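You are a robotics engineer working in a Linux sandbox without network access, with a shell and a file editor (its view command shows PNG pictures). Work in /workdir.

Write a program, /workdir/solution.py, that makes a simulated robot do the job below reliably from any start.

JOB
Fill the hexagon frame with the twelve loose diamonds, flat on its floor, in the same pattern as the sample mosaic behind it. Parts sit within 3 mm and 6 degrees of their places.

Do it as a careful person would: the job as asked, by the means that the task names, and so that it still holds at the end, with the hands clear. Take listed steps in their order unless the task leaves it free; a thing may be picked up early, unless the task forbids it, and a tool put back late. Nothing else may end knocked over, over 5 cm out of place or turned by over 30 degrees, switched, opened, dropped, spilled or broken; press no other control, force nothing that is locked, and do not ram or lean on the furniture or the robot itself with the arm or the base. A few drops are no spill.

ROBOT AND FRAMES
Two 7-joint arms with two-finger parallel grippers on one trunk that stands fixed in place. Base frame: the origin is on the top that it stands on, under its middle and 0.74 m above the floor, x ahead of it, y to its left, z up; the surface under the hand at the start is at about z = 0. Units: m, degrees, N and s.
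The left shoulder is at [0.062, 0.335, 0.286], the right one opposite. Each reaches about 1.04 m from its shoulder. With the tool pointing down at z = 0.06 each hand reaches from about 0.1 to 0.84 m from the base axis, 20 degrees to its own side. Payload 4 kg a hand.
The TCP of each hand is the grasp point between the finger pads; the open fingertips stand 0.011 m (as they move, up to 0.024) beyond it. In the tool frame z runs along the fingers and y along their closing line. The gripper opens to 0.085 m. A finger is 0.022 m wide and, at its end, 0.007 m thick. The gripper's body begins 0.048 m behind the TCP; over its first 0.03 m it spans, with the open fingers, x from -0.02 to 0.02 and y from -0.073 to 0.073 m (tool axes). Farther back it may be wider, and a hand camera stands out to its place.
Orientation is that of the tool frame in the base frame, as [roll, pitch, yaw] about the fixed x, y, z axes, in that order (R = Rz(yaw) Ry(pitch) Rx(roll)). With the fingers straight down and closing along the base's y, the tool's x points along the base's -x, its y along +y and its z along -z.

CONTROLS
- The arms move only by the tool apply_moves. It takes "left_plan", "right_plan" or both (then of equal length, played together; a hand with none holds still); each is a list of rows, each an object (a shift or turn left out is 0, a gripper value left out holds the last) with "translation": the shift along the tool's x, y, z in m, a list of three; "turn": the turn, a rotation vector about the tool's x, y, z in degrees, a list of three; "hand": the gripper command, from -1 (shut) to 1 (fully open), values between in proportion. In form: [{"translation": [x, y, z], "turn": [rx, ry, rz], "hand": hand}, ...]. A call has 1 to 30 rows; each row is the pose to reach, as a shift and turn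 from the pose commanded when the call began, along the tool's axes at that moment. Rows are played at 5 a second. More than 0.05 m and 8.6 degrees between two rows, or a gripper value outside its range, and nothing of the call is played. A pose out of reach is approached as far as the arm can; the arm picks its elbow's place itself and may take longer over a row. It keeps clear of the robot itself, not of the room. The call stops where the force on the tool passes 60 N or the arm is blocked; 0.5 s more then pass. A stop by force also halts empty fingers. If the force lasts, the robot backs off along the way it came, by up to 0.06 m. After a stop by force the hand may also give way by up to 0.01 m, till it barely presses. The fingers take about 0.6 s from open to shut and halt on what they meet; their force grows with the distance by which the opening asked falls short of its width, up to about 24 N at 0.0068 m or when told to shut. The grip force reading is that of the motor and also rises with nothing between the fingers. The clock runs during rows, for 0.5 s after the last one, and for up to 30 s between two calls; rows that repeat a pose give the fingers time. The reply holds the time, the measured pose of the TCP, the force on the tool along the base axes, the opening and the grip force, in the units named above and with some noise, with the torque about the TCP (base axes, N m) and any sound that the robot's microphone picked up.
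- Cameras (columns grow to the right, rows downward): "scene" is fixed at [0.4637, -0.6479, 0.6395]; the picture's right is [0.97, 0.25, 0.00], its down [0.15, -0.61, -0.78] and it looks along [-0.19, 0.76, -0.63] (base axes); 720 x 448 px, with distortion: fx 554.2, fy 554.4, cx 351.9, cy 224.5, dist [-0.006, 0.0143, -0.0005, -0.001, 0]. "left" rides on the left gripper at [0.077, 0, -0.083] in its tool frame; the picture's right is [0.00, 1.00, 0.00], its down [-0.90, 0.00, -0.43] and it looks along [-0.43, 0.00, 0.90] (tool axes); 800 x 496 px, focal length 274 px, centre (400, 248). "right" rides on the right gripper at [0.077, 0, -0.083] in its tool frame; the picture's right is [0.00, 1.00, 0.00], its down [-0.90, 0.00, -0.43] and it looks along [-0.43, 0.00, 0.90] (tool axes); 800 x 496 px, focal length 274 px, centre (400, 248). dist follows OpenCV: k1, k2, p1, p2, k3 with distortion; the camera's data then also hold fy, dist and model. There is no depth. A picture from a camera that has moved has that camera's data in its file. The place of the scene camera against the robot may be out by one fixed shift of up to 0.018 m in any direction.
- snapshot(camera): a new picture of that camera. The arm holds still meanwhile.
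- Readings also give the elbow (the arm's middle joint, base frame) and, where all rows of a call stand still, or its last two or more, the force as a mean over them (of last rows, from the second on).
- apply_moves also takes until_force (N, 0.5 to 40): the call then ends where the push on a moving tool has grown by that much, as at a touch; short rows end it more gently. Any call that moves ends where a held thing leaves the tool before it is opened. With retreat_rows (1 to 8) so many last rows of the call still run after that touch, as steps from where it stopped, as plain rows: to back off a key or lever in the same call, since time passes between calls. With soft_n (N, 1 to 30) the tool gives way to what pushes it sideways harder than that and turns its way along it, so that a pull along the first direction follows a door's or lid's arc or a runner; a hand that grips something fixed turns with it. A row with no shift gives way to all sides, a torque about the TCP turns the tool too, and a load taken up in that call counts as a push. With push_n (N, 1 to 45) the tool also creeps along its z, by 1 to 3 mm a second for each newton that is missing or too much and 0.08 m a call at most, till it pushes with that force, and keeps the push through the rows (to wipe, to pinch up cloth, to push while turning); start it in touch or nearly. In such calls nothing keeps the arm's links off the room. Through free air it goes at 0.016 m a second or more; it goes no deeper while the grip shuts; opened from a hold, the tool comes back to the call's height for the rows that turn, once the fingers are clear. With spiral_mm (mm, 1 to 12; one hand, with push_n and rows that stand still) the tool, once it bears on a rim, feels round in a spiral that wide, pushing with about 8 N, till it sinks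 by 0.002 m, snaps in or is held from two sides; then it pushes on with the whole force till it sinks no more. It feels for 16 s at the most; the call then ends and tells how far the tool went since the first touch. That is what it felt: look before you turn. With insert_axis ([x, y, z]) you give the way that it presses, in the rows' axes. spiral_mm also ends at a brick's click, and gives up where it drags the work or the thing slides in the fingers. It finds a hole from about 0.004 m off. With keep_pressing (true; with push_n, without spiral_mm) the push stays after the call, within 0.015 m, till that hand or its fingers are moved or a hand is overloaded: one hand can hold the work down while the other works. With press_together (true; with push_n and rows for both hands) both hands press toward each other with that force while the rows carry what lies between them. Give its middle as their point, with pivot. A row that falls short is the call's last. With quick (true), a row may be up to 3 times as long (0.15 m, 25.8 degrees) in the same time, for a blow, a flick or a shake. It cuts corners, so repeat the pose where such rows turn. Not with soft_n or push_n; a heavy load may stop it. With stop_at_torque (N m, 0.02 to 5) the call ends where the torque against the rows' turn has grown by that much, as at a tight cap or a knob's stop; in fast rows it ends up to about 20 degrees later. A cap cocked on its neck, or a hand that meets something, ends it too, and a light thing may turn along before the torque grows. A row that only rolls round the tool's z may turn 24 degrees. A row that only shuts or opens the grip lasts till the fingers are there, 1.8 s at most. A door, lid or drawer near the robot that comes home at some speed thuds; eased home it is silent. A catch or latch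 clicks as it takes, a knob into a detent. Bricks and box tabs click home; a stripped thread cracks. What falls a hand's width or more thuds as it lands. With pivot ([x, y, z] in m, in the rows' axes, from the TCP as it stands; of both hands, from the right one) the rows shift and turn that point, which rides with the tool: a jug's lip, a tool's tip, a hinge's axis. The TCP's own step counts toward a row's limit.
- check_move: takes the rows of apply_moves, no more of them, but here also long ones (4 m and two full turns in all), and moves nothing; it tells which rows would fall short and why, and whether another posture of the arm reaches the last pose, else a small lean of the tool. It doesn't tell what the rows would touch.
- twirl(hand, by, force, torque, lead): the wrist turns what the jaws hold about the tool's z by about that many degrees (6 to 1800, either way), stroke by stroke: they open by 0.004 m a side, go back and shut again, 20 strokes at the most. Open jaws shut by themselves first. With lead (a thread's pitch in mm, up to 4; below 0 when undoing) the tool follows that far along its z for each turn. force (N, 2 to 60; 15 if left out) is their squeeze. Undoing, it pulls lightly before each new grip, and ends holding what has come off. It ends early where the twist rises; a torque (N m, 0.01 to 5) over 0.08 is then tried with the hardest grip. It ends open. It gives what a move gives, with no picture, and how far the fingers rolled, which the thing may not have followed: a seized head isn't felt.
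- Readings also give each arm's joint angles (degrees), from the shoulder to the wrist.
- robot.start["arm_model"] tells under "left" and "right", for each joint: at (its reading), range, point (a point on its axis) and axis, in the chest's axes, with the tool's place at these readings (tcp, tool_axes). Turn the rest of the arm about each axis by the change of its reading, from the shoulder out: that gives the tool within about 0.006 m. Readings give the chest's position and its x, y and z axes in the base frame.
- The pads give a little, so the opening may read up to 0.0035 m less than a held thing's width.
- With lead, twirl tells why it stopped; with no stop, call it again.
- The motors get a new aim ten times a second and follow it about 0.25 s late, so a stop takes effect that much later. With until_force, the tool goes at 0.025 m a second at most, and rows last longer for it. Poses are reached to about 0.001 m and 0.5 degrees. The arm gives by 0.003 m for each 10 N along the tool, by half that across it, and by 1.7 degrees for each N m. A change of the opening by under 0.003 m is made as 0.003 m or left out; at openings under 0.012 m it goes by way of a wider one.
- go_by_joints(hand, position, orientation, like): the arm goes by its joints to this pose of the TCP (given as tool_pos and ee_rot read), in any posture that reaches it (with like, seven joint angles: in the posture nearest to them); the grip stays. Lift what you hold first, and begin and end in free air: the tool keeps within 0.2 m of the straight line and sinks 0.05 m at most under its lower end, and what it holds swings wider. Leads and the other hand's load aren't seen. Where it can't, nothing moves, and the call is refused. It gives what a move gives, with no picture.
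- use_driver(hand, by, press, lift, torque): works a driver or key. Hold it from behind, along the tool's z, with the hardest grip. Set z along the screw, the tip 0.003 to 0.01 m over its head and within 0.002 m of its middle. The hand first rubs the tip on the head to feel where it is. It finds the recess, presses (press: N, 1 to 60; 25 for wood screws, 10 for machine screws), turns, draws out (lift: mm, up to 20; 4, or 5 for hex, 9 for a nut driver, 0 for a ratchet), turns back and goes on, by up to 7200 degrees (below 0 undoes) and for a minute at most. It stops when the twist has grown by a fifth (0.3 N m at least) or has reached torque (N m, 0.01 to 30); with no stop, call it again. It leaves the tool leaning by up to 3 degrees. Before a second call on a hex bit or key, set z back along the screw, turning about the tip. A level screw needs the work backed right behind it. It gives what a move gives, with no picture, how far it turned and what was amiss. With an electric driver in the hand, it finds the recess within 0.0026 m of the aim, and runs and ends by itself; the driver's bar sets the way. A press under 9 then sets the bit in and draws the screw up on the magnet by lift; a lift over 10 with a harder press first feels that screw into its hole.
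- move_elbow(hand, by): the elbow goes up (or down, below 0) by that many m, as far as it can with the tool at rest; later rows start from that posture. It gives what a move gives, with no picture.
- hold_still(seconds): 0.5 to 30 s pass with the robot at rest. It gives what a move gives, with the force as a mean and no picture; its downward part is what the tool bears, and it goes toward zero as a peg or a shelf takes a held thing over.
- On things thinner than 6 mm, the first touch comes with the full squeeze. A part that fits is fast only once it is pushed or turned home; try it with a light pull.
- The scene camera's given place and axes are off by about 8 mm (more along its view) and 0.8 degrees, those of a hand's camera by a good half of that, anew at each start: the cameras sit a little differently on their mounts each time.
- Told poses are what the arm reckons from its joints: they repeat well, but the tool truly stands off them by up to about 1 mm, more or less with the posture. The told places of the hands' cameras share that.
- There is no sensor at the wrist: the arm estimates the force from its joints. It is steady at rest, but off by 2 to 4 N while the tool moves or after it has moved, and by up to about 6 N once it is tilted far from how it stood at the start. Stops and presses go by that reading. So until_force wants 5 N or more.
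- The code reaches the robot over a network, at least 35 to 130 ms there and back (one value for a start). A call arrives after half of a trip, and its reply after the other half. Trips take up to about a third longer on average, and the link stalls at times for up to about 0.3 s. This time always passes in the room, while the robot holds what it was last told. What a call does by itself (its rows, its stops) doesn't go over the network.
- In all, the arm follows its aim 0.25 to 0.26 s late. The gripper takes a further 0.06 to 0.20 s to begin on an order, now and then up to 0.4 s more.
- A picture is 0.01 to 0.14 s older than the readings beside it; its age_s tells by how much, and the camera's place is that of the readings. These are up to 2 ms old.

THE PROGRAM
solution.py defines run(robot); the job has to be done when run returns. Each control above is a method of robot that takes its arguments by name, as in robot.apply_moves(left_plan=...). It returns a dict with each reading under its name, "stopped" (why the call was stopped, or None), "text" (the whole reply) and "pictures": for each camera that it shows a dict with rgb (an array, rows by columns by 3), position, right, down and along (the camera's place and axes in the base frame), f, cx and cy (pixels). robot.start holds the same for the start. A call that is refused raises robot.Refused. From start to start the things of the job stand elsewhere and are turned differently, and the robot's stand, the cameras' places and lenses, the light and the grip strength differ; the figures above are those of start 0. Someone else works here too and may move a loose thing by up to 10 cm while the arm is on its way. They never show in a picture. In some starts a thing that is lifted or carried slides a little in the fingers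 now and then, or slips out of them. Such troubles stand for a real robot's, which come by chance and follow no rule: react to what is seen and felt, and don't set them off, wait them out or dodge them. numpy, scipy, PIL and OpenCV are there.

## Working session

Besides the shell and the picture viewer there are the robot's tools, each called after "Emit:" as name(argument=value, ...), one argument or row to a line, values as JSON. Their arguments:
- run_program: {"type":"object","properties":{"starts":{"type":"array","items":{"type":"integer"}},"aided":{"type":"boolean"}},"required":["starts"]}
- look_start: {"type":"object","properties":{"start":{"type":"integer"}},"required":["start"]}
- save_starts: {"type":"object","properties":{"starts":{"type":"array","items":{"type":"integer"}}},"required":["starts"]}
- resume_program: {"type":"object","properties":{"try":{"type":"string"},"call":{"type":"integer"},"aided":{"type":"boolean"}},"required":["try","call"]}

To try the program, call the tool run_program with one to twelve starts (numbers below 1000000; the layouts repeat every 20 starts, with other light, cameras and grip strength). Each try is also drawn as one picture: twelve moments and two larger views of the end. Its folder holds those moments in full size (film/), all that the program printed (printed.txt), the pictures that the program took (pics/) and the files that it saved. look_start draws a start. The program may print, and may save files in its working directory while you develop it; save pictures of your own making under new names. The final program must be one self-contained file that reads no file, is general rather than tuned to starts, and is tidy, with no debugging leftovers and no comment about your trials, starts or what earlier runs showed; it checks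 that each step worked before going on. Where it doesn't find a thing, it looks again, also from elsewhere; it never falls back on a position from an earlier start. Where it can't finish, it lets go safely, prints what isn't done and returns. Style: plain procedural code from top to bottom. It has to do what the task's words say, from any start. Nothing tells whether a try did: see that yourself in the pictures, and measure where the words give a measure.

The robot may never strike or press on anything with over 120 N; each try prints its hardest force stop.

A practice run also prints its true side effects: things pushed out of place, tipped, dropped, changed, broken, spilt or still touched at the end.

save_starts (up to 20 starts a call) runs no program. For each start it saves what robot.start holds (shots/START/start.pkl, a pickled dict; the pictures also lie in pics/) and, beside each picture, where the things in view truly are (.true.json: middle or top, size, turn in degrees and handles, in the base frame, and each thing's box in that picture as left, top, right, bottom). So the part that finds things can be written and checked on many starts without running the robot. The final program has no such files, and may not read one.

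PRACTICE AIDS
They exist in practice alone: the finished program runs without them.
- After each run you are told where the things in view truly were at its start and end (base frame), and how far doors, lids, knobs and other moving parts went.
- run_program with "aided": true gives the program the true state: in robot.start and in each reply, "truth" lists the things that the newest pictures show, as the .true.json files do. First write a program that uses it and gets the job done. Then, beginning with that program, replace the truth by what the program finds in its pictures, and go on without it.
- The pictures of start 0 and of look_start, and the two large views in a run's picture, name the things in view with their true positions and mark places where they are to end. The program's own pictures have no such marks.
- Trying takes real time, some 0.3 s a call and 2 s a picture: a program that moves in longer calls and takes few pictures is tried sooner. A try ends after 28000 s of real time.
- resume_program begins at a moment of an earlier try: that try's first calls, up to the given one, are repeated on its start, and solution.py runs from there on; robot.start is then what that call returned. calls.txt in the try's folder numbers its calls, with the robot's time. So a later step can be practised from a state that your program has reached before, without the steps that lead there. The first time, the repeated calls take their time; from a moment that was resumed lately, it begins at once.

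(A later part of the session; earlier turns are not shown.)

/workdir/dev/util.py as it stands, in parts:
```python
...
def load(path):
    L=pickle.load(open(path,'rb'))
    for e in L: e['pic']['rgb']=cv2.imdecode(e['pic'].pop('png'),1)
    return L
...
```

```bash
cd /workdir; cat src/b_vision.py src/c_find.py
```

```text
# ---------------------------------------------------------------- pictures

def make_view(picture, hand, tool, gap):
    """A picture with the pose of the tool that took it."""
    rgb = picture['rgb']
    lens = np.array([[picture['f'], 0, picture['cx'] - 0.5],
                     [0, picture.get('fy', picture['f']), picture['cy'] - 0.5], [0, 0, 1]])
    if picture.get('dist') is not None:
        rgb = cv2.undistort(rgb, lens, np.array(picture['dist'], float))
    if hand not in world['mount']:
        axes = Rotation.from_matrix(np.c_[picture['right'], picture['down'], picture['along']])
        told = np.linalg.inv(tool) @ pose(picture['position'], axes.as_rotvec(degrees=True))
        table = np.median(rgb[:len(rgb) // 2].reshape(-1, 3), 0)
        world['mount'][hand] = {'pose': told, 'told': told, 'cast': table / table.mean()}
    tone = cv2.GaussianBlur(np.sqrt(rgb.astype(np.float32) + 8) * 20, (0, 0), 0.7)
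    return {'rgb': rgb, 'tone': tone, 'lens': lens, 'pose': tool, 'told': tool,
            'mount': world['mount'][hand], 'gripper': gripper_shape(gap)}


def camera(view):
    return view['pose'] @ view['mount']['pose']


def project(view, points):
    """Pixels and depths of points."""
    seen = carried(np.linalg.inv(camera(view)), points) @ view['lens'].T
    depth = np.maximum(seen[..., 2], 1e-3)
    return seen[..., :2] / depth[..., None], depth


def sample(image, pixels):
    flat = pixels.reshape(len(pixels), -1, 2).astype(np.float32)
    values = cv2.remap(image, flat, None, cv2.INTER_LINEAR, borderMode=cv2.BORDER_REPLICATE)
    return values.reshape(*pixels.shape[:-1], 3)


def in_sight(view, points, things):
    """Which points are in the picture and hidden neither by a thing nor by the gripper."""
    pixels, _ = project(view, points)
    eye = camera(view)[None, :3, 3]
    inside = ((pixels > 6) & (pixels < np.array(view['rgb'].shape[1::-1]) - 7)).all(1)
    return (inside & (first_hit(things, eye, points, -0.0003) > 0.985)
            & (first_hit([thing(view['gripper'], view['pose'])], eye, points, 0.0005) > 1))


def edge_distances(view):
    """For each direction, and last for all together, how many quarter pixels each pixel
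    lies from a sharp edge; 255 at the border and behind the gripper."""
    if 'distances' not in view:
        slopes = []
        for blur in (0.7, 3):
            smooth = cv2.GaussianBlur(view['tone'], (0, 0), blur)
            slopes.append([cv2.Sobel(smooth, -1, k, 1 - k) / 8 for k in (1, 0)])
        (dx, dy), (wide_x, wide_y) = slopes
        strength, wide = np.sqrt((dx * dx + dy * dy).mean(2)), np.sqrt((wide_x ** 2 + wide_y ** 2).mean(2))
        grain = max(np.median(np.sqrt(((dx - wide_x) ** 2 + (dy - wide_y) ** 2).mean(2))), 0.3)
        edges = cv2.Canny((dx * 50).astype(np.int16), (dy * 50).astype(np.int16), 160 * grain, 280 * grain,
                          L2gradient=True) > 0
        edges &= strength > 1.25 * wide
        cos, sin = (cv2.GaussianBlur(m.sum(2), (0, 0), 1.2) for m in (dy * dy - dx * dx, -2 * dx * dy))
        direction = np.arctan2(sin, cos) * BINS / (2 * np.pi)
        hidden = np.ones(edges.shape, np.uint8)
        hidden[3:-3, 3:-3] = 0
        for part in view['gripper']['solids']:
            corners = project(view, carried(view['pose'], part['corners']))[0].clip(-5000, 5000)
            cv2.fillConvexPoly(hidden, cv2.convexHull(corners.astype(np.int32)), 1)
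        hidden = cv2.dilate(hidden, np.ones((7, 7), np.uint8)) > 0
        masks = [abs((direction - k + BINS / 2) % BINS - BINS / 2) < 1.1 for k in range(BINS)] + [True]
        maps = [cv2.distanceTransform((~(edges & mask & ~hidden)).astype(np.uint8), cv2.DIST_L2, 3) for mask in masks]
        view['distances'] = np.where(hidden, 255, np.minimum(np.array(maps) * 4, 254)).astype(np.uint8)
    return view['distances']


def edge_offsets(view, pixels, depth, direction):
    """The distance (m) to the nearest edge of that direction, and whether the pixel is in view."""
    maps = edge_distances(view)
    rows, columns = maps.shape[1:]
    value = maps[direction, pixels[..., 1].clip(0, rows - 1).astype(int), pixels[..., 0].clip(0, columns - 1).astype(int)]
    return value * depth / (4 * view['lens'][0, 0]), value < 255


def outline_match(views, lines, places, slack):
    """How well the lines, moved to each of the places, lie on edges in the views (0 to 1)."""
    total, count = np.zeros((2, len(places), len(lines)), np.float32)
    marks = lines[:, :1] + np.array([0.17, 0.5, 0.83])[:, None] * (lines[:, 1:2] - lines[:, :1])
    for view in views:
        near = np.flatnonzero(edge_offsets(view, *project(view, places + marks.mean((0, 1))), BINS)[1])
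        back = view['lens'] @ np.linalg.inv(camera(view))[:3]
        seen = (places[near] @ back[:, :3].T + back[:, 3]).astype(np.float32)[:, None, None]
        seen = seen + (marks @ back[:, :3].T).astype(np.float32)
        depth = np.maximum(seen[..., 2], 1e-3)
        pixels = seen[..., :2] / depth[..., None] + 0.5
        run = pixels[:, :, 2] - pixels[:, :, 0]
        direction = np.rint(np.arctan2(run[..., 1], run[..., 0]) * (BINS / np.pi)).astype(int) % BINS
        offset, shown = edge_offsets(view, pixels, depth, direction[..., None])
        eye = camera(view)[:3, 3] - places[near]
        shown &= np.any([eye @ lines[:, k].T > (lines[:, 0] * lines[:, k]).sum(1) for k in (2, 3)], 0)[..., None]
        total[near] += (np.maximum(1 - (offset / slack) ** 2, 0) * shown).sum(2)
        count[near] += shown.sum(2)
    return total.sum(1) / (count.sum(1) + len(lines))


def search(views, shape, turns, spots, slack, rest=None, keep=4):
    """The poses in which the shape's upper edges match the views best. Each of the turns is
    tried at each of the spots (x, y), raised by rest(turn) if that is given."""
    best, poses = np.zeros(len(spots)), np.zeros((len(spots), 4, 4))
    for turn in turns:
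        lines = shape['lines'] @ turn[:3, :3].T
        lines = lines[lines[:, 2:, 2].max(1) > 0.45]
        places = ring(spots, 0 if rest is None else rest(turn)) + turn[:3, 3]
        match = outline_match(views, lines, places, slack)
        better = match > best
        best[better], poses[better] = match[better], turn
        poses[better, :3, 3] = places[better]
    found = []
    while len(found) < keep and best.max(initial=0) > 0.4:
        k = best.argmax()
        found.append(poses[k])
        best[length(spots - spots[k]) < 0.012] = 0
    return found


def nudge(views, item, shifts, turns, slack):
    """Moves the item by that one of the shifts and turns (base axes) with which it matches best."""
    start, best = item['pose'], -1
    for turn in turns:
        axes = pose(turn=turn)[:3, :3] @ start[:3, :3]
        match = outline_match(views, item['lines'] @ axes.T, start[:3, 3] + shifts, slack)
        match -= 2 * length(shifts) + 0.001 * length(turn)
        if match.max() > best:
            best, item['pose'] = match.max(), pose(start[:3, 3] + shifts[match.argmax()])
            item['pose'][:3, :3] = axes


def measure_edges(view, item, things, reach):
    """Finds the item's visible edges in the view, within reach (m) of where they are expected.
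    A chamfered edge is sought as the pair of lines that bound its chamfer."""
    edges = item['edges'] @ item['pose'][:3, :3].T
    ends, inset = edges[:, :2] + item['pose'][:3, 3], edges[:, 4]
    ray = camera(view)[:3, 3] - ends.mean(1)
    face, wall = np.einsum('nkj,nj->kn', edges[:, 2:4], ray) / length(ray)
    chamfer = face * length(np.cross(inset, edges[:, 2])) + wall * length(np.cross(inset, edges[:, 3])) > 0
    pixels, depth = project(view, ends)
    run = pixels[:, 1] - pixels[:, 0]
    crease = (face > 0) & (wall > 0)
    usable = (np.maximum(face, wall) > 0) & ~(crease & (np.minimum(face, wall) < 0.1)) & (length(run) > 2.5)
    usable &= in_sight(view, ends.reshape(-1, 3), things).reshape(-1, 2).all(1)
    if not usable.any():
        return None
    weights = np.c_[chamfer | (wall > 0), (chamfer | (face > 0)) * np.where(chamfer & ~crease, 0.5, 1)][usable]
    ends, run, scale = ends[usable], run[usable], view['lens'][0, 0] / depth[usable].mean(1)
    normal = run[:, ::-1] * (-1, 1) / length(run)[:, None]
    window = np.maximum(reach * scale, 1.2)[:, None]
    steps = np.arange(-2 * int(window.max() + 2), 2 * int(window.max() + 2) + 1) / 2
    slopes = []
    for line in (ends, ends + inset[usable, None]):
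        along = project(view, line[:, :1] + np.linspace(0, 1, 9)[:, None] * (line[:, 1:] - line[:, :1]))[0]
        profile = sample(view['tone'], along[:, None] + steps[:, None, None] * normal[:, None, None]).mean(2)
        slopes.append(length(profile[:, 2:] - profile[:, :-2]) / 3 ** 0.5)
    slope = (np.einsum('nk,kns->ns', weights, np.sqrt(np.array(slopes) + 0.5)) / weights.sum(1)[:, None]) ** 2 - 0.5
    before, here, after, steps = slope[:, :-2], slope[:, 1:-1], slope[:, 2:], steps[2:-2]
    peaks = (here >= before) & (here > after) & (abs(steps) <= window + 0.5)
    pick = np.arange(len(ends)), (peaks * here * np.exp(-(steps / window) ** 2)).argmax(1)
    offset = steps[pick[1]] + 0.25 * ((before - after) / (before - 2 * here + after - 1e-6))[pick].clip(-2, 2)
    sharp = np.maximum(here[pick] - 0.6 * np.median(slope, 1), 0) * peaks[pick]
    return {'local': carried(np.linalg.inv(item['pose']), ends.mean(1)), 'normal': normal, 'crease': crease[usable],
            'pixel': project(view, ends.mean(1))[0] + offset[:, None] * normal, 'offset': offset, 'scale': scale,
            'trust': sharp ** 2 / (sharp ** 2 + 2.0 ** 2), 'spread': np.hypot(0.35, np.where(chamfer, 0.0003, 0.00015)[usable] * scale)}


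def leeway(shifts, turns, axes=np.eye(3)):
    """How stiffly a pose is held that may be off by these shifts along and turns about the axes
    (given in its own frame)."""
    both = block_diag(axes, axes)
    return both @ np.diag(np.r_[np.ones(3) * shifts, np.ones(3) * np.radians(turns)] ** -2.0) @ both.T


def fit(views, items, free, reaches, others=()):
    """Adjusts poses till the items' edges lie on those in the views. Each entry of free is an
    item, a view or a camera mount, the pose that it is expected in, and how far it may depart
    from that (see leeway)."""
    stiffness = block_diag(*[allowed for _, _, allowed in free])
    for reach in reaches:
        found = [(view, item, measure_edges(view, item, [*items, *others], reach)) for view in views for item in items]
        for sweep in range(3):
            departure = [change(expected, entry['pose']) for entry, expected, _ in free]
            matrix = stiffness
            vector = -matrix @ np.concatenate([np.r_[shift, np.radians(turn)] for shift, turn in departure])
            for view, item, marks in found:
                if marks is None:
                    continue
                points = carried(item['pose'], marks['local'])
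                pixels, depth = project(view, points)
                miss = ((marks['pixel'] - pixels) * marks['normal']).sum(1)
                pull = np.c_[marks['normal'], -(marks['normal'] * pixels).sum(1)] / depth[:, None]
                pull = pull @ view['lens'] @ camera(view)[:3, :3].T
                rows = np.zeros((len(miss), len(vector)))
                for k, (entry, _, _) in enumerate(free):
                    if entry is item or entry is view or entry is view['mount']:
                        axes = camera(view) if entry is view['mount'] else entry['pose']
                        local = pull @ axes[:3, :3] * (1 if entry is item else -1)
                        rows[:, 6 * k:6 * k + 6] = np.c_[local, np.cross(carried(np.linalg.inv(axes), points), local)]
                outlier = np.maximum(reach * marks['scale'] / 2 ** (sweep + 1), marks['spread'])
                weight = marks['trust'] / marks['spread'] ** 2 / (1 + (miss / outlier) ** 2)
                matrix = matrix + rows.T @ (rows * weight[:, None])
                vector += rows.T @ (miss * weight)
            for (entry, _, _), step in zip(free, np.linalg.solve(matrix, vector).reshape(-1, 6)):
                entry['pose'] = entry['pose'] @ pose(step[:3], np.degrees(step[3:]))


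def support(views, item, others=()):
    """The share of the item's visible edges that the views confirm."""
    total = count = 0
    for view in views:
        marks = measure_edges(view, item, [item, *others], 0.0015)
        if marks is not None:
            weight = np.where(marks['crease'], 0.4, 1)
            miss = marks['offset'] / np.hypot(0.8, 0.001 * marks['scale'])
            total += (weight * marks['trust'] * np.exp(-miss ** 2)).sum()
            count += weight.sum()
    return total / (count + 1)


def shades(view, points, things):
    """The colours, without the camera's cast, at those of the points that the view shows."""
    return ((sample(view['rgb'], project(view, points)[0]) + 1.0) / view['mount']['cast'])[in_sight(view, points, things)]


# ---------------------------------------------------------------- finding things in pictures

VIEW_ERROR = leeway((0.0004, 0.0004, 0.0003), 0.08)     # of a told tool pose, among views of one arm
MOUNT_ERROR = leeway(0.006, 0.6)                        # of a told camera mount
UPRIGHT = [spin(yaw) for yaw in np.arange(0, 180, 7.5)]
LYING = [spin(yaw) @ pose(turn=(90, 0, 0)) @ spin(30) for yaw in np.arange(0, 360, 7.5)]
FLIP = pose(turn=(180, 0, 0))


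def resting(item, shift, turn, rise=1e-5, tilt=1e-3):
    """The freedom of a thing that slides and turns on a level top."""
    return item, item['pose'], leeway((shift, shift, rise), (tilt, tilt, turn), item['pose'][:3, :3].T)


def find_frame(views):
    """The frame as it shows best in one of the views, or None."""
    spots = grid(np.arange(0.12, 0.56, 0.005), np.arange(-0.25, 0.3, 0.005))
    best, frame = 0.55, None
    for view in views:
        for where in search([view], FRAME, [spin(yaw) for yaw in range(-30, 30, 5)], spots, 0.005, keep=2):
            trial = thing(FRAME, where)
            fit([view], [trial], [resting(trial, 0.01, 5, 0.01, 0.5)], (0.005, 0.003, 0.002))
            share = support([view], trial)
            if share > best:
                best, frame = share, thing(FRAME, pose((*trial['pose'][:2, 3], 0), (0, 0, heading(trial['pose']))))
    return frame


def fit_mount(views, frame, others):
    """Finds where the camera sits on its hand from views of the frame from all round.
    Gives the frame as this arm reckons it, or None if the views disagree."""
    frame, mount = dict(frame), views[0]['mount']
    turns = [pose((0, 0, z), (0, 0, heading(frame['pose']))) for z in np.arange(-0.018, 0.019, 0.003)]
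    shown = []
    for view in views:
        for where in search([view], FRAME, turns, square(frame['pose'][:3, 3], 0.027, 0.003), 0.004, keep=1):
            view['pose'] = frame['pose'] @ np.linalg.inv(where) @ view['told']
            fit([view], [frame], [(view, view['pose'], leeway(0.005, 1))], (0.004, 0.002), others)
            if support([view], frame, others) > 0.5:
                shown.append(view)
    free = [(mount, mount['told'], MOUNT_ERROR), resting(frame, 0.02, 5)]
    fit(shown, [frame], free + [(view, view['told'], VIEW_ERROR) for view in shown], (0.003, 0.002, 0.001, 0.001), others)
    agree = [view for view in shown
             if support([view], frame, others) > 0.5 and length(change(view['told'], view['pose'])[0]) < 0.0015]
    for view in views:
        view.pop('distances', None)
        if not any(view is other for other in shown):
            view['pose'] = view['told']
    return frame if len(agree) >= 5 else None


def find_sample(views, spots, yaws):
    """The sample at one of the spots, turned by one of the yaws, or None."""
    best, found = 0.35, None
    for where in search(views, SAMPLE, [spin(yaw) @ LEAN for yaw in yaws], spots, 0.005, keep=6):
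        trial = thing(SAMPLE, where)
        fit(views, [trial], [resting(trial, 0.005, 3, 0.001, 0.5)], (0.005, 0.003, 0.002))
        share = support(views, trial)
        if share > best:
            best, found = share, trial
    return found


def tilings(cells, colours):
    """All ways to pair the triangular cells into diamonds of one colour each."""
    if not colours:
        yield []
        return
    first = min(colours)
    for other in colours:
        if other != first and colours[other] == colours[first] and length(cells[other] - cells[first]) < PITCH * 0.7:
            for rest in tilings(cells, {k: colours[k] for k in colours if k not in (first, other)}):
                yield [(first, other)] + rest


def read_pattern(view, model):
    """The sample's diamonds as colour and pose in its frame, or None if they are not clear."""
    knots = grid(range(-3, 3), range(-3, 3)) @ np.array([(0, 2), (3 ** 0.5, 1)]) / 3 ** 0.5
    cells = np.r_[knots + (1 / 3, 3 ** -0.5), knots + (2 / 3, 2 * 3 ** -0.5)] * PITCH
    cells = cells[(cells @ polygon(1)[:, ::-1].T).max(1) < 2.2 * PITCH]
    patches = [shades(view, carried(model['pose'], ring(square(cell, 0.003, 0.001), FLOOR + HEIGHT['gold'])), [])
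               for cell in cells]
    if min(len(patch) for patch in patches) == 0:
        return None
    red, green, blue = np.array([np.median(patch, 0) for patch in patches]).T
    by_yellow = np.argsort(blue / (red + green))
    by_light = by_yellow[8:][np.argsort((2 * red - blue)[by_yellow[8:]])]
    colours = dict(zip([*by_yellow[:8], *by_light], ['gold'] * 8 + ['black'] * 8 + ['beige'] * 8))
    best, pattern = 0.4, None
    for pairs in tilings(cells, colours):
        trial = []
        for a, b in pairs:
            run = cells[b] - cells[a]
            trial.append((colours[a], pose((*(cells[a] + cells[b]) / 2, FLOOR + HEIGHT[colours[a]] / 2),
                                           (0, 0, np.degrees(np.arctan2(run[1], run[0]))))))
        pieces = [thing(DIAMOND[colour], model['pose'] @ where) for colour, where in trial]
        share = np.mean([support([view], piece, pieces) for piece in pieces])
        if share > best:
            best, pattern = share, trial
    return pattern


def colour_match(views, piece, others):
    """How well the piece's faces have its colour in the views (0 to 1)."""
    seen = np.concatenate([shades(view, carried(piece['pose'], piece['faces']), [piece, *others]) for view in views])
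    if not len(seen):
        return 0.0
    yellow, light = 1 - seen[:, 2] / seen[:, 0], seen.mean(1)
    gold = yellow > np.where(light > 200, 0.28, 0.45)
    black = (yellow < 0.12) & (light < 215)
    beige = ~gold & ~black
    likeness = {'gold': gold + 0.4 * beige, 'black': black + 0.6 * (beige & (light < 110)), 'beige': beige}
    return likeness[piece['colour']].mean()


def confidence(views, piece, others):
    return support(views, piece, others) * (0.4 + 0.6 * colour_match(views, piece, others))


def track(views, piece, others):
    """Corrects the pose of a piece that may have slid a little, and tells how sure it then is."""
    moved = dict(piece)
    nudge(views, moved, ring(square(np.zeros(2), 0.005, 0.001), 0), grid([0], [0], np.arange(-7.5, 8, 2.5)), 0.002)
    for trial in (piece, moved):
        fit(views, [trial], [resting(trial, 0.001, 2)], (0.0015, 0.001), others)
    if support(views, moved, others) > support(views, piece, others) + 30 * length((moved['pose'] - piece['pose'])[:2, 3]):
        piece['pose'] = moved['pose']
    return confidence(views, piece, others)


def busy_spots(views, spots, height, reach=0.018):
    """Which spots have edges near them in most of the views that show them."""
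    votes = np.zeros(len(spots))
    for view in views:
        offset, shown = edge_offsets(view, *project(view, ring(spots, height)), BINS)
        votes += shown * np.where(offset < reach, 1, -1)
    return votes > 0


def standing_diamonds(views, colours, spots, others):
    """What may be diamonds of these colours, standing on the table at some of the spots."""
    spots = spots[first_hit(others, ring(spots, 0.3), ring(spots, 0.001)) > 1]
    trials = []
    for colour in colours:
        height = HEIGHT[colour]
        turns = [pose((0, 0, height / 2)) @ turn for turn in UPRIGHT]
        for where in search(views, DIAMOND[colour], turns, spots[busy_spots(views, spots, height)], 0.0045, keep=16):
            piece = thing(DIAMOND[colour], where, colour=colour)
            piece['share'] = track(views, piece, others)
            trials.append(piece)
    return trials


def height_map(middle, things):
    """A function that gives the height of the things at points (x, y) near the middle."""
    spots = square(middle, 0.26, 0.002)
    drop = first_hit(things, ring(spots, 0.2), ring(spots, 0), -0.0015)
    heights = np.where(drop < 1, 0.2 * (1 - np.minimum(drop, 1)) + 0.0015, 0).reshape(261, 261)
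    return lambda points: heights[tuple(np.rint((points - spots[0]) / 0.002).astype(int).clip(0, 260).T)].T


def fallen_diamonds(views, colours, middle, turns, beds, others):
    """What may be diamonds of these colours near the middle, turned in one of these ways and
    resting on the table or on the beds."""
    spots = square(middle, 0.2, 0.004)
    spots = spots[length(spots - middle[:2]) < 0.2]
    ground = height_map(middle, beds)
    spots = spots[busy_spots(views, spots, ground(spots) + 0.025)]
    trials = []
    for colour in colours:
        def rest(turn):
            points = carried(turn, DIAMOND[colour]['points'])
            points = points[points[:, 2] < 0.005]
            return (ground(spots[:, None] + points[:, :2]) - points[:, 2]).max(1)

        for where in search(views, DIAMOND[colour], turns, spots, 0.0045, rest, keep=12):
            flat, tilted = (thing(DIAMOND[colour], where, colour=colour) for _ in range(2))
            flat['share'] = track(views, flat, others)
            for shift, turn, slack in ((0.003, 7, 0.004), (0.0015, 3.5, 0.003), (0.0008, 2, 0.002)):
                steps = grid(*[(-1, 0, 1)] * 3)
                nudge(views, tilted, grid(*[range(-2, 3)] * 3) * shift, steps * turn, slack)
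            fit(views, [tilted], [(tilted, tilted['pose'], leeway(0.003, 6))], (0.002, 0.0015, 0.001), others)
            tilted['share'] = confidence(views, tilted, others) - 0.06
            slope = length(tilted['pose'][2, :3] - flat['pose'][2, :3])
            trials += [flat, tilted] if slope > 0.07 or abs(tilted['pose'] - flat['pose'])[2, 3] > 0.002 else [flat]
    return trials
```

```bash
cd /workdir; cat dev/debug.py dev/test_drop.py dev/sub.py dev/tr.sh dev/off.py dev/t2.py dev/show.py; ls runs
```

```text
# ================= development hooks (not in the final file)
import pickle as _pk, time as _tm, traceback as _tb
np.set_printoptions(precision=2, suppress=True, linewidth=200)
_LOG = []; _OUT = []; _T0 = _tm.process_time()
def _say(*a): _OUT.append(f"[{world['reply']['time_s']:.0f}s #{len(_LOG)}] " + ' '.join(str(x) for x in a))
def _d(p):
    T = p['pose']; return f"{p['colour']}({T[0,3]*1e3:.1f},{T[1,3]*1e3:.1f},{T[2,3]*1e3:.1f} y{heading(T):.0f} t{np.degrees(np.arccos(min(1,abs(T[2,2])))):.0f})"
def _wrap(name, after=None, before=None):
    f = globals()[name]
    def g(*a, **k):
        b = before(*a, **k) if before else None
        r = f(*a, **k)
        if after: after(r, b, *a, **k)
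        return r
    globals()[name] = g
def _lite(): return [(p['colour'], p['pose'].copy()) for p in world['pieces']]
def _view(v, b, picture, hand, tool, gap):
    import inspect
    pic = {k: x for k, x in picture.items() if k != 'rgb'}; pic['png'] = cv2.imencode('.png', picture['rgb'])[1]
    names = [f.function for f in inspect.stack(0) if f.function not in ('g', '_view', 'look')]
    v['n'] = len(_LOG)
    _LOG.append(dict(tag=names[0], hand=hand, pic=pic, tool=(tool[:3, 3], tool[:3, :3]), gap=gap, truth=None, t=world['reply']['time_s'], pieces=_lite()))
_wrap('make_view', _view)
def _play(r, b, hand, poses, gap=None, **o):
    R = world['reply']
    if not r and not (opening(hand) < 0.001 and 'held' not in str(R['stopped']) and length((measured(hand) - poses[-1])[:3, 3]) < 0.0045):
        _say('  short', hand, poses[-1][:3, 3] * 1e3, 'at', measured(hand)[:3, 3] * 1e3, str(R['stopped'])[:70], R[hand + '_wrist_force'], R[hand + '_finger_gap'], np.round(R[hand + '_joint angles']).astype(int))
_wrap('play', _play)
_wrap('reachable', lambda r, b, hand, stops: r or (_OUT and 'unreachable' in _OUT[-1]) or _say('  unreachable', hand, [arm_terms(hand, s)[[0, 1, 2, 3]].round(2).tolist() for s in stops[1:2] + stops[-1:]]))
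_wrap('calibrate', lambda r, b, hand, *a: _say('calib', hand, r is not None, *[x * k for x, k in zip(change(world['mount'][hand]['told'], world['mount'][hand]['pose']), (1e3, 1))], 'frame', frame_middle() * 1e3, round(heading(world['frame']['pose']), 2), 'bias', world['bias'][hand][:2, :] @ np.r_[frame_middle(), 1] * 1e3 - frame_middle()[:2] * 1e3))
_wrap('study_sample', lambda r, b, *a: _say('sample', r, ''.join(s['colour'][1] for s in world['slots'])))
_wrap('admit', lambda r, b, trials, least: trials and _say('  admit', least, [f"{_d(p)}{p['share']:.2f}" for p in world['pieces'][b:]], 'next', [f"{_d(p)}{p['share']:.2f}" for p in sorted(trials, key=lambda t: -t['share']) if not any(p is q for q in world['pieces'])][:2]), lambda *a: len(world['pieces']))
_wrap('take_stock', lambda r, b, hand, place: _say('stock', place * 1e3, 'missing', missing_colours(), 'open', len(open_slots()), 'cpu', round(_tm.process_time() - b)), lambda *a: _tm.process_time())
_TR = []
_wrap('track', lambda r, b, views, piece, others: _TR.append(f"{piece['colour'][:2]}{r:.2f}/{length((piece['pose'] - b)[:3, 3]) * 1e3:.1f}"), lambda v, p, o: p['pose'].copy())
_wrap('pick', lambda r, b, hand, piece, plan: _say('pick', hand, _d(piece), 'ok' if r else 'FAILED', _TR, 'gap', opening(hand), round(plan['wide'], 4), 'tilt', round(tilt_of(piece['pose'] @ plan['grasp'])), round(tilt_of(plan['where'] @ plan['grasp'])), 'resid', round(tilt_of(plan['where'])), 'roll', round(arm_terms(hand, piece['pose'] @ plan['grasp'])[3]), round(arm_terms(hand, plan['where'] @ plan['grasp'])[3])), lambda *a: _TR.clear())
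def _load(r, b, view, load):
    w = Rotation.from_matrix(load['pose'][:3, :3] @ b[:3, :3].T).as_rotvec(degrees=True); s = (load['pose'] - b)[:3, 3] * 1e3
    _say('  load', r, s, w, 'SLID' if length(s) > 2.4 or length(w) > 1.9 else '')
_wrap('check_load', _load, lambda v, l: l['pose'].copy())
_wrap('register', lambda r, b, view, hiding=(): hiding and _say('  reg', (view['pose'] - view['told'])[:3, 3] * 1e3))
_wrap('insert', lambda r, b, hand, load, plan: _say('insert', 'ok' if r else 'FAILED', (measured(hand) @ load['pose'] - plan['where'])[:3, 3] * 1e3, world['reply'][hand + '_wrist_force']))
_wrap('set_down', lambda r, b, hand, *a: _say('set_down', opening(hand), measured(hand)[:3, 3] * 1e3, arm_terms(hand, measured(hand)), np.round(world['reply'][hand + '_joint angles'])))
_wrap('frame_in_order', lambda r, b, hand: _say('  order', r, ' '.join(_TR)), lambda *a: _TR.clear())
_wrap('press_home', lambda r, b, hand, *a: _say('  press', round(r * 1e3, 1), 'HIGH' if abs(r) > .0015 else ''))
_wrap('lift_elbow', lambda r, b, hand: b is world['reply'] or _say('  elbow', b[hand + '_joint angles'], world['reply'][hand + '_joint angles'], (measured(hand) - world['aim'][hand])[:3, 3] * 1e3), lambda h: world['reply'])
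_wrap('bring_in', lambda r, b, hand: _say('bring_in', hand))
_wrap('seek_missing', None, lambda hand: _say('SEEK', missing_colours()))
_run = run
def run(robot):
    try: (globals().get('_test') or _run)(robot)
    except Exception: _OUT.append(_tb.format_exc()); print(_OUT[-1][-700:])
    open('trace.txt', 'w').write('\n'.join(_OUT))
    _pk.dump(_LOG, open('log.pkl', 'wb'))
    _pk.dump({k: world.get(k) for k in ('mount', 'bias', 'slots', 'fixtures', 'frame', 'calibrated', 'pieces')}, open('world.pkl', 'wb'))
    t = '\n'.join(_OUT)
    print('cpu', round(_tm.process_time() - _T0), 'pics', len(_LOG), {k: t.count(k) for k in ('FAILED', 'SLID', 'left the tool', 'stock', 'SEEK', 'bring_in', 'order False', 'HIGH')})
# practice only: lets go of some pieces on the way, to exercise the recovery
_insert0 = insert; _N = [0, None, None]
def insert(hand, load, plan):
    if _N[1] is None:
        _N[1] = np.random.default_rng(int(abs(frame_middle()[0]) * 1e8)); _N[2] = set(_N[1].choice(np.arange(1, 16), 5, replace=False))
    _N[0] += 1; rng = _N[1]
    if _N[0] not in _N[2]: return _insert0(hand, load, plan)
    goal = raised(plan['where'] @ np.linalg.inv(load['pose']), CARRY - FLOOR + rng.uniform(0.0, 0.02))
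    share = min(1, rng.uniform(0.2, 1.6)); a, b = arm_terms(hand, raised(world['aim'][hand], CARRY)), arm_terms(hand, goal)
    t = a + (b - a) * share; t[2] = b[2]; t[4:] = rng.uniform(-14, 14, 2)
    T = pose((*rng.uniform(-0.008, 0.008, 2), 0)) @ from_terms(hand, t)
    travel(hand, T, load=load); set_gap(hand, 0.05); set_gap(hand, 0)
    _say('DROPPED', load['colour'], T[:3, 3] * 1e3)
    return False
def sub(f,a,b):
    f='/workdir/'+f; s=open(f).read(); assert s.count(a)==1,(f,a,s.count(a)); open(f,'w').write(s.replace(a,b))
def cut(f,a,b,new):
    f='/workdir/'+f; s=open(f).read(); i=s.index(a); j=s.index(b,i) if b else len(s); open(f,'w').write(s[:i]+new+s[j:])
#!/bin/bash
# compact trace without the routine lines
grep -v -E "admit [0-9.]+ \[\]|  reg |  load True.*\] $|  order True|  press -?[0-9.]+ $|insert ok|calib|admit 0.4 |sample True|t0\) ok .*tilt 0 0 " /workdir/runs/$1/trace.txt | sed -e 's/ next .*//' -e 's/stopped in row//' | cut -c1-${2:-190}
import sys,time,glob; sys.path.insert(0,'/workdir/dev')
from util import *
for f in sorted(glob.glob('/workdir/src/[a-x]_*.py')): exec(compile(open(f).read(),f,'exec'))
np.set_printoptions(precision=2,suppress=True,linewidth=170)
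def mk(e):
    T=np.eye(4); T[:3,3],T[:3,:3]=e['tool']; v=make_view(e['pic'],e['hand'],T,e['gap']); v['e']=e; return v
def draw(v,items,k=1,grip=False,marks=None,others=()):
    im=cv2.resize(v['rgb'][:,:,::-1],None,fx=k,fy=k,interpolation=cv2.INTER_CUBIC)
    P=lambda p:tuple(np.round((np.clip(p,-3000,3000)*k+(k-1)/2)*16).astype(int))
    for it in items:
        if marks:
            m=measure_edges(v,it,[*items,*others],marks)
            if m is None: continue
            for p,n,o,t,c in zip(m['pixel'],m['normal'],m['offset'],m['trust'],m['crease']):
                q=p-o*n; d=n[::-1]*(-1,1)*3
                cv2.line(im,P(q-d),P(q+d),(255,128,0) if c else (0,200,0),1,16,4); cv2.circle(im,P(p),24,(0,0,255) if t>.5 else (255,0,255),-1,16,4)
        else:
            eye=carried(np.linalg.inv(it['pose']),camera(v)[:3,3])
            for a,b,n1,n2 in it['lines']:
                if max((eye-a)@n1,(eye-a)@n2)>0:
                    p=project(v,carried(it['pose'],[a,b]))[0]; cv2.line(im,P(p[0]),P(p[1]),(0,200,0),1,16,4)
    if grip:
        for s in v['gripper']['solids']:
            c=project(v,carried(v['pose'],s['corners']))[0].clip(-3000,3000)*k; cv2.polylines(im,[cv2.convexHull(c.astype(np.int32))],True,(0,0,255))
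    return im
def yaw_of(T): return np.degrees(np.arctan2(T[1,0],T[0,0]))
def truths(L,name='diamond'):
    D={}
    for e in L:
        for t in e['truth'] or []:
            if name in t['name']: D[tuple(t['centre'])]=t
    return list(D.values())
def opened(f):
    L=load(f'/workdir/runs/{f}/log.pkl'); M=pickle.load(open('/workdir/dev/mounts.pkl','rb'))
    world['mount']={h:M[f,h][0] for h in SIDE}
    return L,{h:thing(FRAME,M[f,h][1]) for h in SIDE}
RUNS=['006_start14','006_start10','005_start0','005_start2','005_start16']
def reopen(f):
    L=load(f'/workdir/runs/{f}/log.pkl'); W=pickle.load(open(f'/workdir/runs/{f}/world.pkl','rb')); world.clear(); world.update(W)
    for h,m in world['mount'].items():
        if 'cast' not in m:
            rgb=next(e for e in L if e['hand']==h)['pic']['rgb']; t=np.median(rgb[:248].reshape(-1,3),0); m['cast']=t/t.mean()
    return L
def at(e):
    world['pieces']=[thing(DIAMOND[c],T,colour=c) for c,T in e['pieces']]
    return mk(e)
exec(open('/workdir/dev/off.py').read())
exec(open('/workdir/dev/debug.py').read().split("def _wrap")[0])
def stock(run,n,place):
    L=reopen(run); V=[at(L[k]) for k in range(n-4,n)]
    for v in V: register(v)
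    global look_round; look_round=lambda *a:V
    t=time.time(); k=len(world['pieces']); take_stock('right',np.array(place)); print(run,n,[f"{_d(p)}{p['share']:.2f}" for p in world['pieces'] if 'share' in p],missing_colours(),round(time.time()-t))
    world['aim']={h:from_terms(h,(0.42,-30*SIDE[h],0.13,120,0,0)) for h in SIDE}
    return world['pieces'][-1]
p=stock('010_start5',89,(.386,.139,0))
for up in (True,False):
    t=time.time(); P=plans('left',p,None,up); print(up,len(P),time.time()-t,[(round(q['cost'],1),q['width'],q['wide'],round(tilt_of(p['pose']@q['grasp'])),round(tilt_of(q['where']))) for q in P[:4]])
stock('010_start5',95,(.29,.122,0)); stock('010_start7',40,(.344,-.01,0)); stock('010_start7',83,(.327,-.012,0)); stock('008_start21',43,(.255,0,0))
import sys; sys.path.insert(0,'/workdir/dev')
from util import *
# show.py run n1,n2,.. [x0,y0,x1,y1] [scale] [cols]
L=load(f'/workdir/runs/{sys.argv[1]}/log.pkl'); ns=eval('['+sys.argv[2]+']')
box=eval(sys.argv[3]) if len(sys.argv)>3 else (0,0,800,496); k=float(sys.argv[4]) if len(sys.argv)>4 else 1; c=int(sys.argv[5]) if len(sys.argv)>5 else 2
sheet([label(cv2.resize(bgr(L[n])[box[1]:box[3],box[0]:box[2]],None,fx=k,fy=k,interpolation=cv2.INTER_CUBIC),f"{n} {L[n]['tag']} {L[n]['t']:.0f}") for n in ns],c)
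002_start0
003_start0
004_start1
005_start0
005_start14
005_start16
005_start2
006_start10
006_start14
007_start20
008_start21
008_start22
008_start30
008_start34
008_start36
009_start21
009_start3
009_start4
010_start5
010_start6
010_start7
011_start11
011_start12
011_start15
011_start8
011_start9
```

```bash
cd /workdir; dev/tr.sh 011_start11 260 | tail -45; python3 -c "
import pickle,glob
s=pickle.load(open(sorted(glob.glob('shots/*/start.pkl'))[0],'rb'))
print(s['arm_model']['left'])"
```

```text
[798s #128] stock [ 314.99 -221.12   13.12] missing [] open 5 cpu 4
[804s #128]   elbow [53.6, 14.4, 36.7, 132.6, -14.1, 36.5, -87.2] [53.6, 14.4, 36.7, 132.6, -14.1, 36.5, -87.2] [ 0.11 -0.05 -0.02]
[863s #138]   short right [320.06 -26.86  98.  ] at [ 255.9 -127.7   98.6]  6 (right hand): the held thing left the tool; the comma [-1.3, -1.1, -2.4] 0.0 [ 47  18   2 133  -1  29 -18]
[863s #138] insert FAILED [ -64.04 -101.1    42.6 ] [-1.3, -1.1, -2.4]
[880s #142]   admit 0.6 ['black(262.9,-107.5,14.5 y-36 t90)0.82']
[880s #142] stock [ 256.02 -127.7    69.6 ] missing [] open 3 cpu 5
[886s #142]   elbow [18.6, 16.4, -32.3, 130.1, 14.4, 36.6, 105.4] [18.6, 16.4, -32.3, 130.1, 14.4, 36.6, 105.4] [-0.13 -0.    0.24]
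[930s #146] bring_in left
[956s #154]   short left [349.75  25.01  98.4 ] at [ 196.76 -185.5    99.1 ]  6 (left hand): the held thing left the tool; the comman [-1.4, -0.4, -0.2] 0.0 [ 65  43 -17  85  14  54 -35]
[956s #154] insert FAILED [-152.87 -210.58   42.7 ] [-1.4, -0.4, -0.2]
[973s #158]   admit 0.6 ['black(272.6,-209.7,14.5 y164 t90)0.77']
[973s #158] stock [ 196.88 -185.73   69.7 ] missing [] open 2 cpu 5
[980s #158]   elbow [48.1, 51.1, -52.3, 81.7, 41.7, 67.8, 89.9] [73.4, 39.9, -2.8, 82.8, 2.1, 57.4, 119.1] [-0.49 -0.44  0.38]
[980s #158]   unreachable left [[0.49, -64.02, 0.04, 127.32], [0.58, -64.52, 0.07, 94.52]]
[994s #160] pick left black(272.3,-209.6,14.5 y165 t90) ok ['bl0.84/0.6', 'bl0.86/0.6'] gap 0.0289 0.0409 tilt 41 45 resid 15 roll 136 88
[998s #161]   load True [-0.35  0.7   1.14] [0.02 3.45 0.08] SLID
[1002s #161] set_down 0.0289 [ 393.49 -194.03   35.7 ] [  0.62 -57.93   0.04  87.93  24.22 -42.25] [96. 78. 50. 56. -2. 69. 76.]
[1007s #161]   short left [ 415.11 -180.8   130.  ] at [ 374.03 -205.6    60.7 ] None [0.3, 0.5, -0.6] 0.0851 [97 76 50 54 -1 73 76]
[1008s #161]   short left [ 390.68 -126.    130.  ] at [ 374.03 -205.6    60.7 ] None [0.2, 0.6, -0.6] 0.0851 [97 76 50 54 -1 73 76]
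[1008s #161]   short left [366.25 -71.2  130.  ] at [ 373.93 -205.6    60.8 ] None [0.2, 0.6, -0.6] 0.0851 [97 76 50 54 -1 73 76]
[1009s #161]   short left [ 415.11 -180.8   130.  ] at [ 374.03 -205.6    60.8 ] None [0.3, 0.6, -0.6] 0.0851 [97 76 50 54 -1 73 76]
[1010s #161]   short left [ 390.68 -126.    130.  ] at [ 374.03 -205.6    60.8 ] None [0.3, 0.5, -0.6] 0.0851 [97 76 50 54 -1 73 76]
[1011s #161]   short left [366.25 -71.2  130.  ] at [ 374.03 -205.6    60.7 ] None [0.3, 0.6, -0.6] 0.0851 [97 76 50 54 -1 73 76]
[1012s #161]   short left [ 415.11 -180.8   130.  ] at [ 374.03 -205.6    60.7 ] None [0.2, 0.6, -0.6] 0.0851 [97 76 50 54 -1 73 76]
[1013s #161]   short left [ 390.68 -126.    130.  ] at [ 374.03 -205.6    60.8 ] None [0.2, 0.6, -0.6] 0.0851 [97 76 50 54 -1 73 76]
[1014s #161]   short left [366.25 -71.2  130.  ] at [ 374.03 -205.6    60.7 ] None [0.3, 0.6, -0.7] 0.0851 [97 76 50 54 -1 73 76]
[1015s #161]   short left [ 415.11 -180.8   130.  ] at [ 374.03 -205.6    60.7 ] None [0.3, 0.5, -0.6] 0.0851 [97 76 50 54 -1 73 76]
[1016s #161]   short left [ 390.68 -126.    130.  ] at [ 373.93 -205.6    60.7 ] None [0.3, 0.6, -0.6] 0.0851 [97 76 50 54 -1 73 76]
[1017s #161]   short left [366.25 -71.2  130.  ] at [ 373.93 -205.6    60.8 ] None [0.3, 0.6, -0.7] 0.0851 [97 76 50 54 -1 73 76]
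[1017s #161] stock [ 415.11 -180.8    22.86] missing ['black'] open 2 cpu 0
[1017s #161] SEEK ['black']
[1062s #171]   elbow [75.4, 32.2, 42.4, 113.0, -29.9, 46.0, 78.0] [63.6, 28.8, 24.8, 112.6, -17.5, 42.1, 65.6] [ 0.2  -0.15 -0.28]
[1062s #171]   unreachable left [[0.49, -64.02, 0.04, 127.32], [0.58, -64.52, 0.07, 94.52]]
[1071s #173] pick left black(262.5,-108.0,14.5 y-35 t90) ok ['bl0.85/1.0', 'bl0.82/0.6'] gap 0.0289 0.0409 tilt 41 45 resid 15 roll 127 86
[1080s #174] set_down 0.0289 [ 394.75 -152.53   37.1 ] [  0.59 -55.69   0.04  85.74  22.47 -38.99] [91. 67. 32. 70. 16. 60. 66.]
[1097s #178]   admit 0.6 ['black(411.5,-143.9,17.0 y63 t0)0.74']
[1097s #178] stock [ 415.37 -140.3    23.44] missing [] open 1 cpu 5
[1104s #178]   elbow [78.3, 55.7, 56.6, 70.3, -45.2, 76.2, -75.7] [58.9, 46.8, 12.2, 69.1, -9.7, 65.0, -97.8] [0.32 0.23 0.08]
[1113s #180]   short left [289.7   24.46  98.8 ] at [ 383.99 -106.26   98.  ]  6 (left hand): the held thing left the tool; the comman [0.5, -1.1, 0.2] 0.0 [ 57  43   7  83  -6  54 -81]
[1113s #180] insert FAILED [  94.17 -130.82   41.2 ] [0.5, -1.1, 0.2]
[1128s #184]   admit 0.6 ['black(440.1,-142.4,17.0 y61 t0)0.85']
[1128s #184] stock [ 384.51 -105.99   68.2 ] missing [] open 1 cpu 6
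[1136s #184]   elbow [30.4, 48.8, -43.9, 79.8, 35.1, 65.2, 95.1] [46.8, 41.6, -11.3, 80.5, 8.7, 58.5, 114.2] [-0.13  0.08 -0.12]
[1174s #192] stock [334.9   -0.87  -0.  ] missing [] open 0 cpu 2
[1178s #192]   elbow [82.4, 35.2, 48.5, 105.7, -32.2, 54.0, -73.3] [62.9, 29.3, 18.2, 105.0, -11.9, 47.6, -92.7] [-0.2  -0.29 -0.56]
{'at': [18.1, 28.28, 56.79, 87.89, -24.01, 76.9, -138.94], 'range': [[-175.0, 175.0], [-126.0, 126.0], [-175.0, 175.0], [2.0, 145.0], [-175.0, 175.0], [-117.0, 117.0], [-175.0, 175.0]], 'point': [[0.06, 0.33, -0.1283], [0.0617, 0.3351, 0.0], [0.1584, 0.3102, 0.1853], [0.2565, 0.2745, 0.3681], [0.413, 0.403, 0.3183], [0.4909, 0.4706, 0.2942], [0.491, 0.4705, 0.1268]], 'axis': [[0.0, 0.0, -1.0], [0.3106, 0.9505, 0.0], [0.4503, -0.1472, 0.8807], [-0.5302, 0.7495, 0.3964], [0.7345, 0.6396, -0.2268], [-0.6567, 0.7542, 0.0], [-0.0001, -0.0001, -1.0]], 'slides': [False, False, False, False, False, False, False], 'tcp': [0.491, 0.4705, -0.0153], 'tool_axes': [[-1.0, 0.0002, 0.0001], [0.0002, 1.0, -0.0001], [-0.0001, -0.0001, -1.0]]}
```

```bash
cd /workdir; ls runs/011_start11; grep -n "" runs/011_start11/calls.txt | sed -n '1,3p'; wc -l runs/011_start11/calls.txt
```

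```text
calls.txt
film
film.png
log.pkl
pics
printed.txt
solution.py
trace.txt
world.pkl
1:1 1.0 s apply_moves
2:2 5.9 s go_by_joints
3:3 10.7 s apply_moves
822 runs/011_start11/calls.txt
```

```bash
cd /workdir; awk '$2>990 && $2<1012' runs/011_start11/calls.txt | head -40; head -c 600 runs/011_start11/printed.txt
```

```text
666 991.6 s apply_moves
667 991.7 s snapshot
668 993.5 s apply_moves
669 993.8 s check_move
670 998.2 s apply_moves
671 998.3 s snapshot
672 1000.0 s apply_moves
673 1002.1 s apply_moves
674 1003.5 s apply_moves
675 1005.2 s apply_moves
676 1005.3 s check_move
677 1006.6 s apply_moves
678 1006.7 s check_move
679 1007.5 s apply_moves
680 1007.6 s check_move
681 1008.4 s apply_moves
682 1008.5 s check_move
683 1009.3 s apply_moves
684 1009.4 s check_move
685 1010.2 s apply_moves
686 1010.3 s check_move
687 1011.1 s apply_moves
688 1011.2 s check_move
The mosaic is complete.
cpu 190 pics 192 {'FAILED': 3, 'SLID': 5, 'left the tool': 3, 'stock': 18, 'SEEK': 1, 'bring_in': 1, 'order False': 0, 'HIGH': 0}
```

```bash
cd /workdir; cat > solution.py <<'E'
def run(robot):
    s=robot.start
    print(s['left_joint angles'], s['left_elbow'], s['left_tool_pos'])
    r=robot.apply_moves(left_plan=[{'translation':[0,0,-0.03]}]*2); print(r['text'][:500])
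    r=robot.move_elbow(hand='left',by=0.3); print(r['text'][:300]); print(r['left_joint angles'], r['left_elbow'], r['left_tool_pos'])
    r=robot.apply_moves(left_plan=[{'translation':[0,0,-0.03]}]*2); print(r['text'][:300]); print(r['left_joint angles'], r['left_elbow'], r['left_tool_pos'])
E
```

```text
(no output)
```

Emit:
resume_program(
  try="011_start11",
  call=677,
)

```text
start 11: the program ran to its end; ended at 1009 s after 3 calls; force stops 0; side effects: none; picture: runs/012_start11/film.png
truly, at the start (base frame, m): beige diamond middle [0.145, 0.048, 0.008], turned -95.0 degrees; beige diamond middle [0.302, -0.283, 0.008], turned -86.0 degrees; beige diamond middle [0.223, 0.171, 0.008], turned -73.0 degrees; beige diamond middle [0.37, 0.276, 0.008], turned 6.0 degrees; gold diamond middle [0.318, -0.139, 0.013], turned -113.0 degrees; gold diamond middle [0.407, -0.155, 0.013], turned -139.0 degrees; gold diamond middle [0.462, 0.134, 0.013], turned -69.0 degrees; gold diamond middle [0.421, -0.236, 0.013], turned -93.0 degrees; black diamond middle [0.531, 0.184, 0.017], turned -74.0 degrees; black diamond middle [0.142, -0.222, 0.017], turned -73.0 degrees; black diamond middle [0.234, -0.157, 0.017], turned -23.0 degrees; black diamond middle [0.326, 0.143, 0.017], turned -105.0 degrees; sample mosaic middle [0.567, -0.047, 0.068], turned -66.0 degrees; hexagon frame middle [0.335, -0.002, 0.011], turned -90.0 degrees
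truly, at the end (base frame, m): beige diamond middle [0.38, 0.024, 0.018], turned -60.0 degrees; beige diamond middle [0.32, 0.024, 0.018], turned -61.0 degrees; beige diamond middle [0.35, -0.027, 0.018], turned -60.0 degrees; beige diamond middle [0.291, -0.028, 0.018], turned 120.0 degrees; gold diamond middle [0.305, -0.002, 0.023], turned -180.0 degrees; gold diamond middle [0.365, -0.001, 0.023], turned 0.0 degrees; gold diamond middle [0.334, 0.05, 0.023], turned 0.0 degrees; gold diamond middle [0.336, -0.053, 0.023], turned -180.0 degrees; black diamond middle [0.32, -0.027, 0.027], turned -120.0 degrees; black diamond middle [0.412, -0.187, 0.017], turned -179.0 degrees; black diamond middle [0.263, -0.108, 0.014], turned -35.0 degrees; black diamond middle [0.38, -0.027, 0.027], turned -120.0 degrees; letter e block middle [0.335, -0.412, 0.015], turned -96.0 degrees; hexagon frame middle [0.335, -0.002, 0.011], turned -90.0 degrees; letter n block middle [0.265, -0.422, 0.015], turned -82.0 degrees; end stop middle [0.41, -0.447, 0.021], turned -90.0 degrees
[97.4, 75.7, 49.5, 53.8, -1.1, 73.2, 76.3] [0.015, -0.076, 0.385] [0.3738, -0.2061, 0.0608]
time_s: 1007.4
left_tool_pos: [0.3738, -0.2061, 0.0608]
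left_ee_rot: [179.9, 48.3, -150.3]
left_wrist_force: [0.3, 0.6, -0.6]
left_torque: [0.02, 0.38, -0.2]
left_finger_gap: 0.0851
left_gripper_force: 0.0
left_joint angles: [97.4, 75.7, 49.5, 53.8, -1.1, 73.2, 76.3]
left_elbow: [0.015, -0.076, 0.385]
left hand out of reach, approached as far as the arm can: row 1 (row 1: the arm would meet the other arm; short by 0.03 m and 0.0 degrees)
right_tool_pos: [0.14, -0.7781, 0.3398]
right_ee_rot: [-17
time_s: 1008.3
left_tool_pos: [0.3737, -0.2061, 0.0608]
left_ee_rot: [179.9, 48.3, -150.3]
left_wrist_force: [0.2, 0.6, -0.6]
left_torque: [0.02, 0.38, -0.22]
left_finger_gap: 0.0851
left_gripper_force: 0.2
left_joint angles: [97.4, 75.7, 49.5, 53.8, -1.1, 73.2, 76.3]
left_elbow: [0.015, -0.076, 0.3
[97.4, 75.7, 49.5, 53.8, -1.1, 73.2, 76.3] [0.015, -0.076, 0.385] [0.3737, -0.2061, 0.0608]
time_s: 1009.1
left_tool_pos: [0.3738, -0.2061, 0.0608]
left_ee_rot: [179.9, 48.3, -150.3]
left_wrist_force: [0.3, 0.6, -0.5]
left_torque: [0.04, 0.41, -0.22]
left_finger_gap: 0.0851
left_gripper_force: 0.0
left_joint angles: [97.4, 75.7, 49.5, 53.8, -1.1, 73.2, 76.3]
left_elbow: [0.015, -0.076, 0.3
[97.4, 75.7, 49.5, 53.8, -1.1, 73.2, 76.3] [0.015, -0.076, 0.385] [0.3738, -0.2061, 0.0608]
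```

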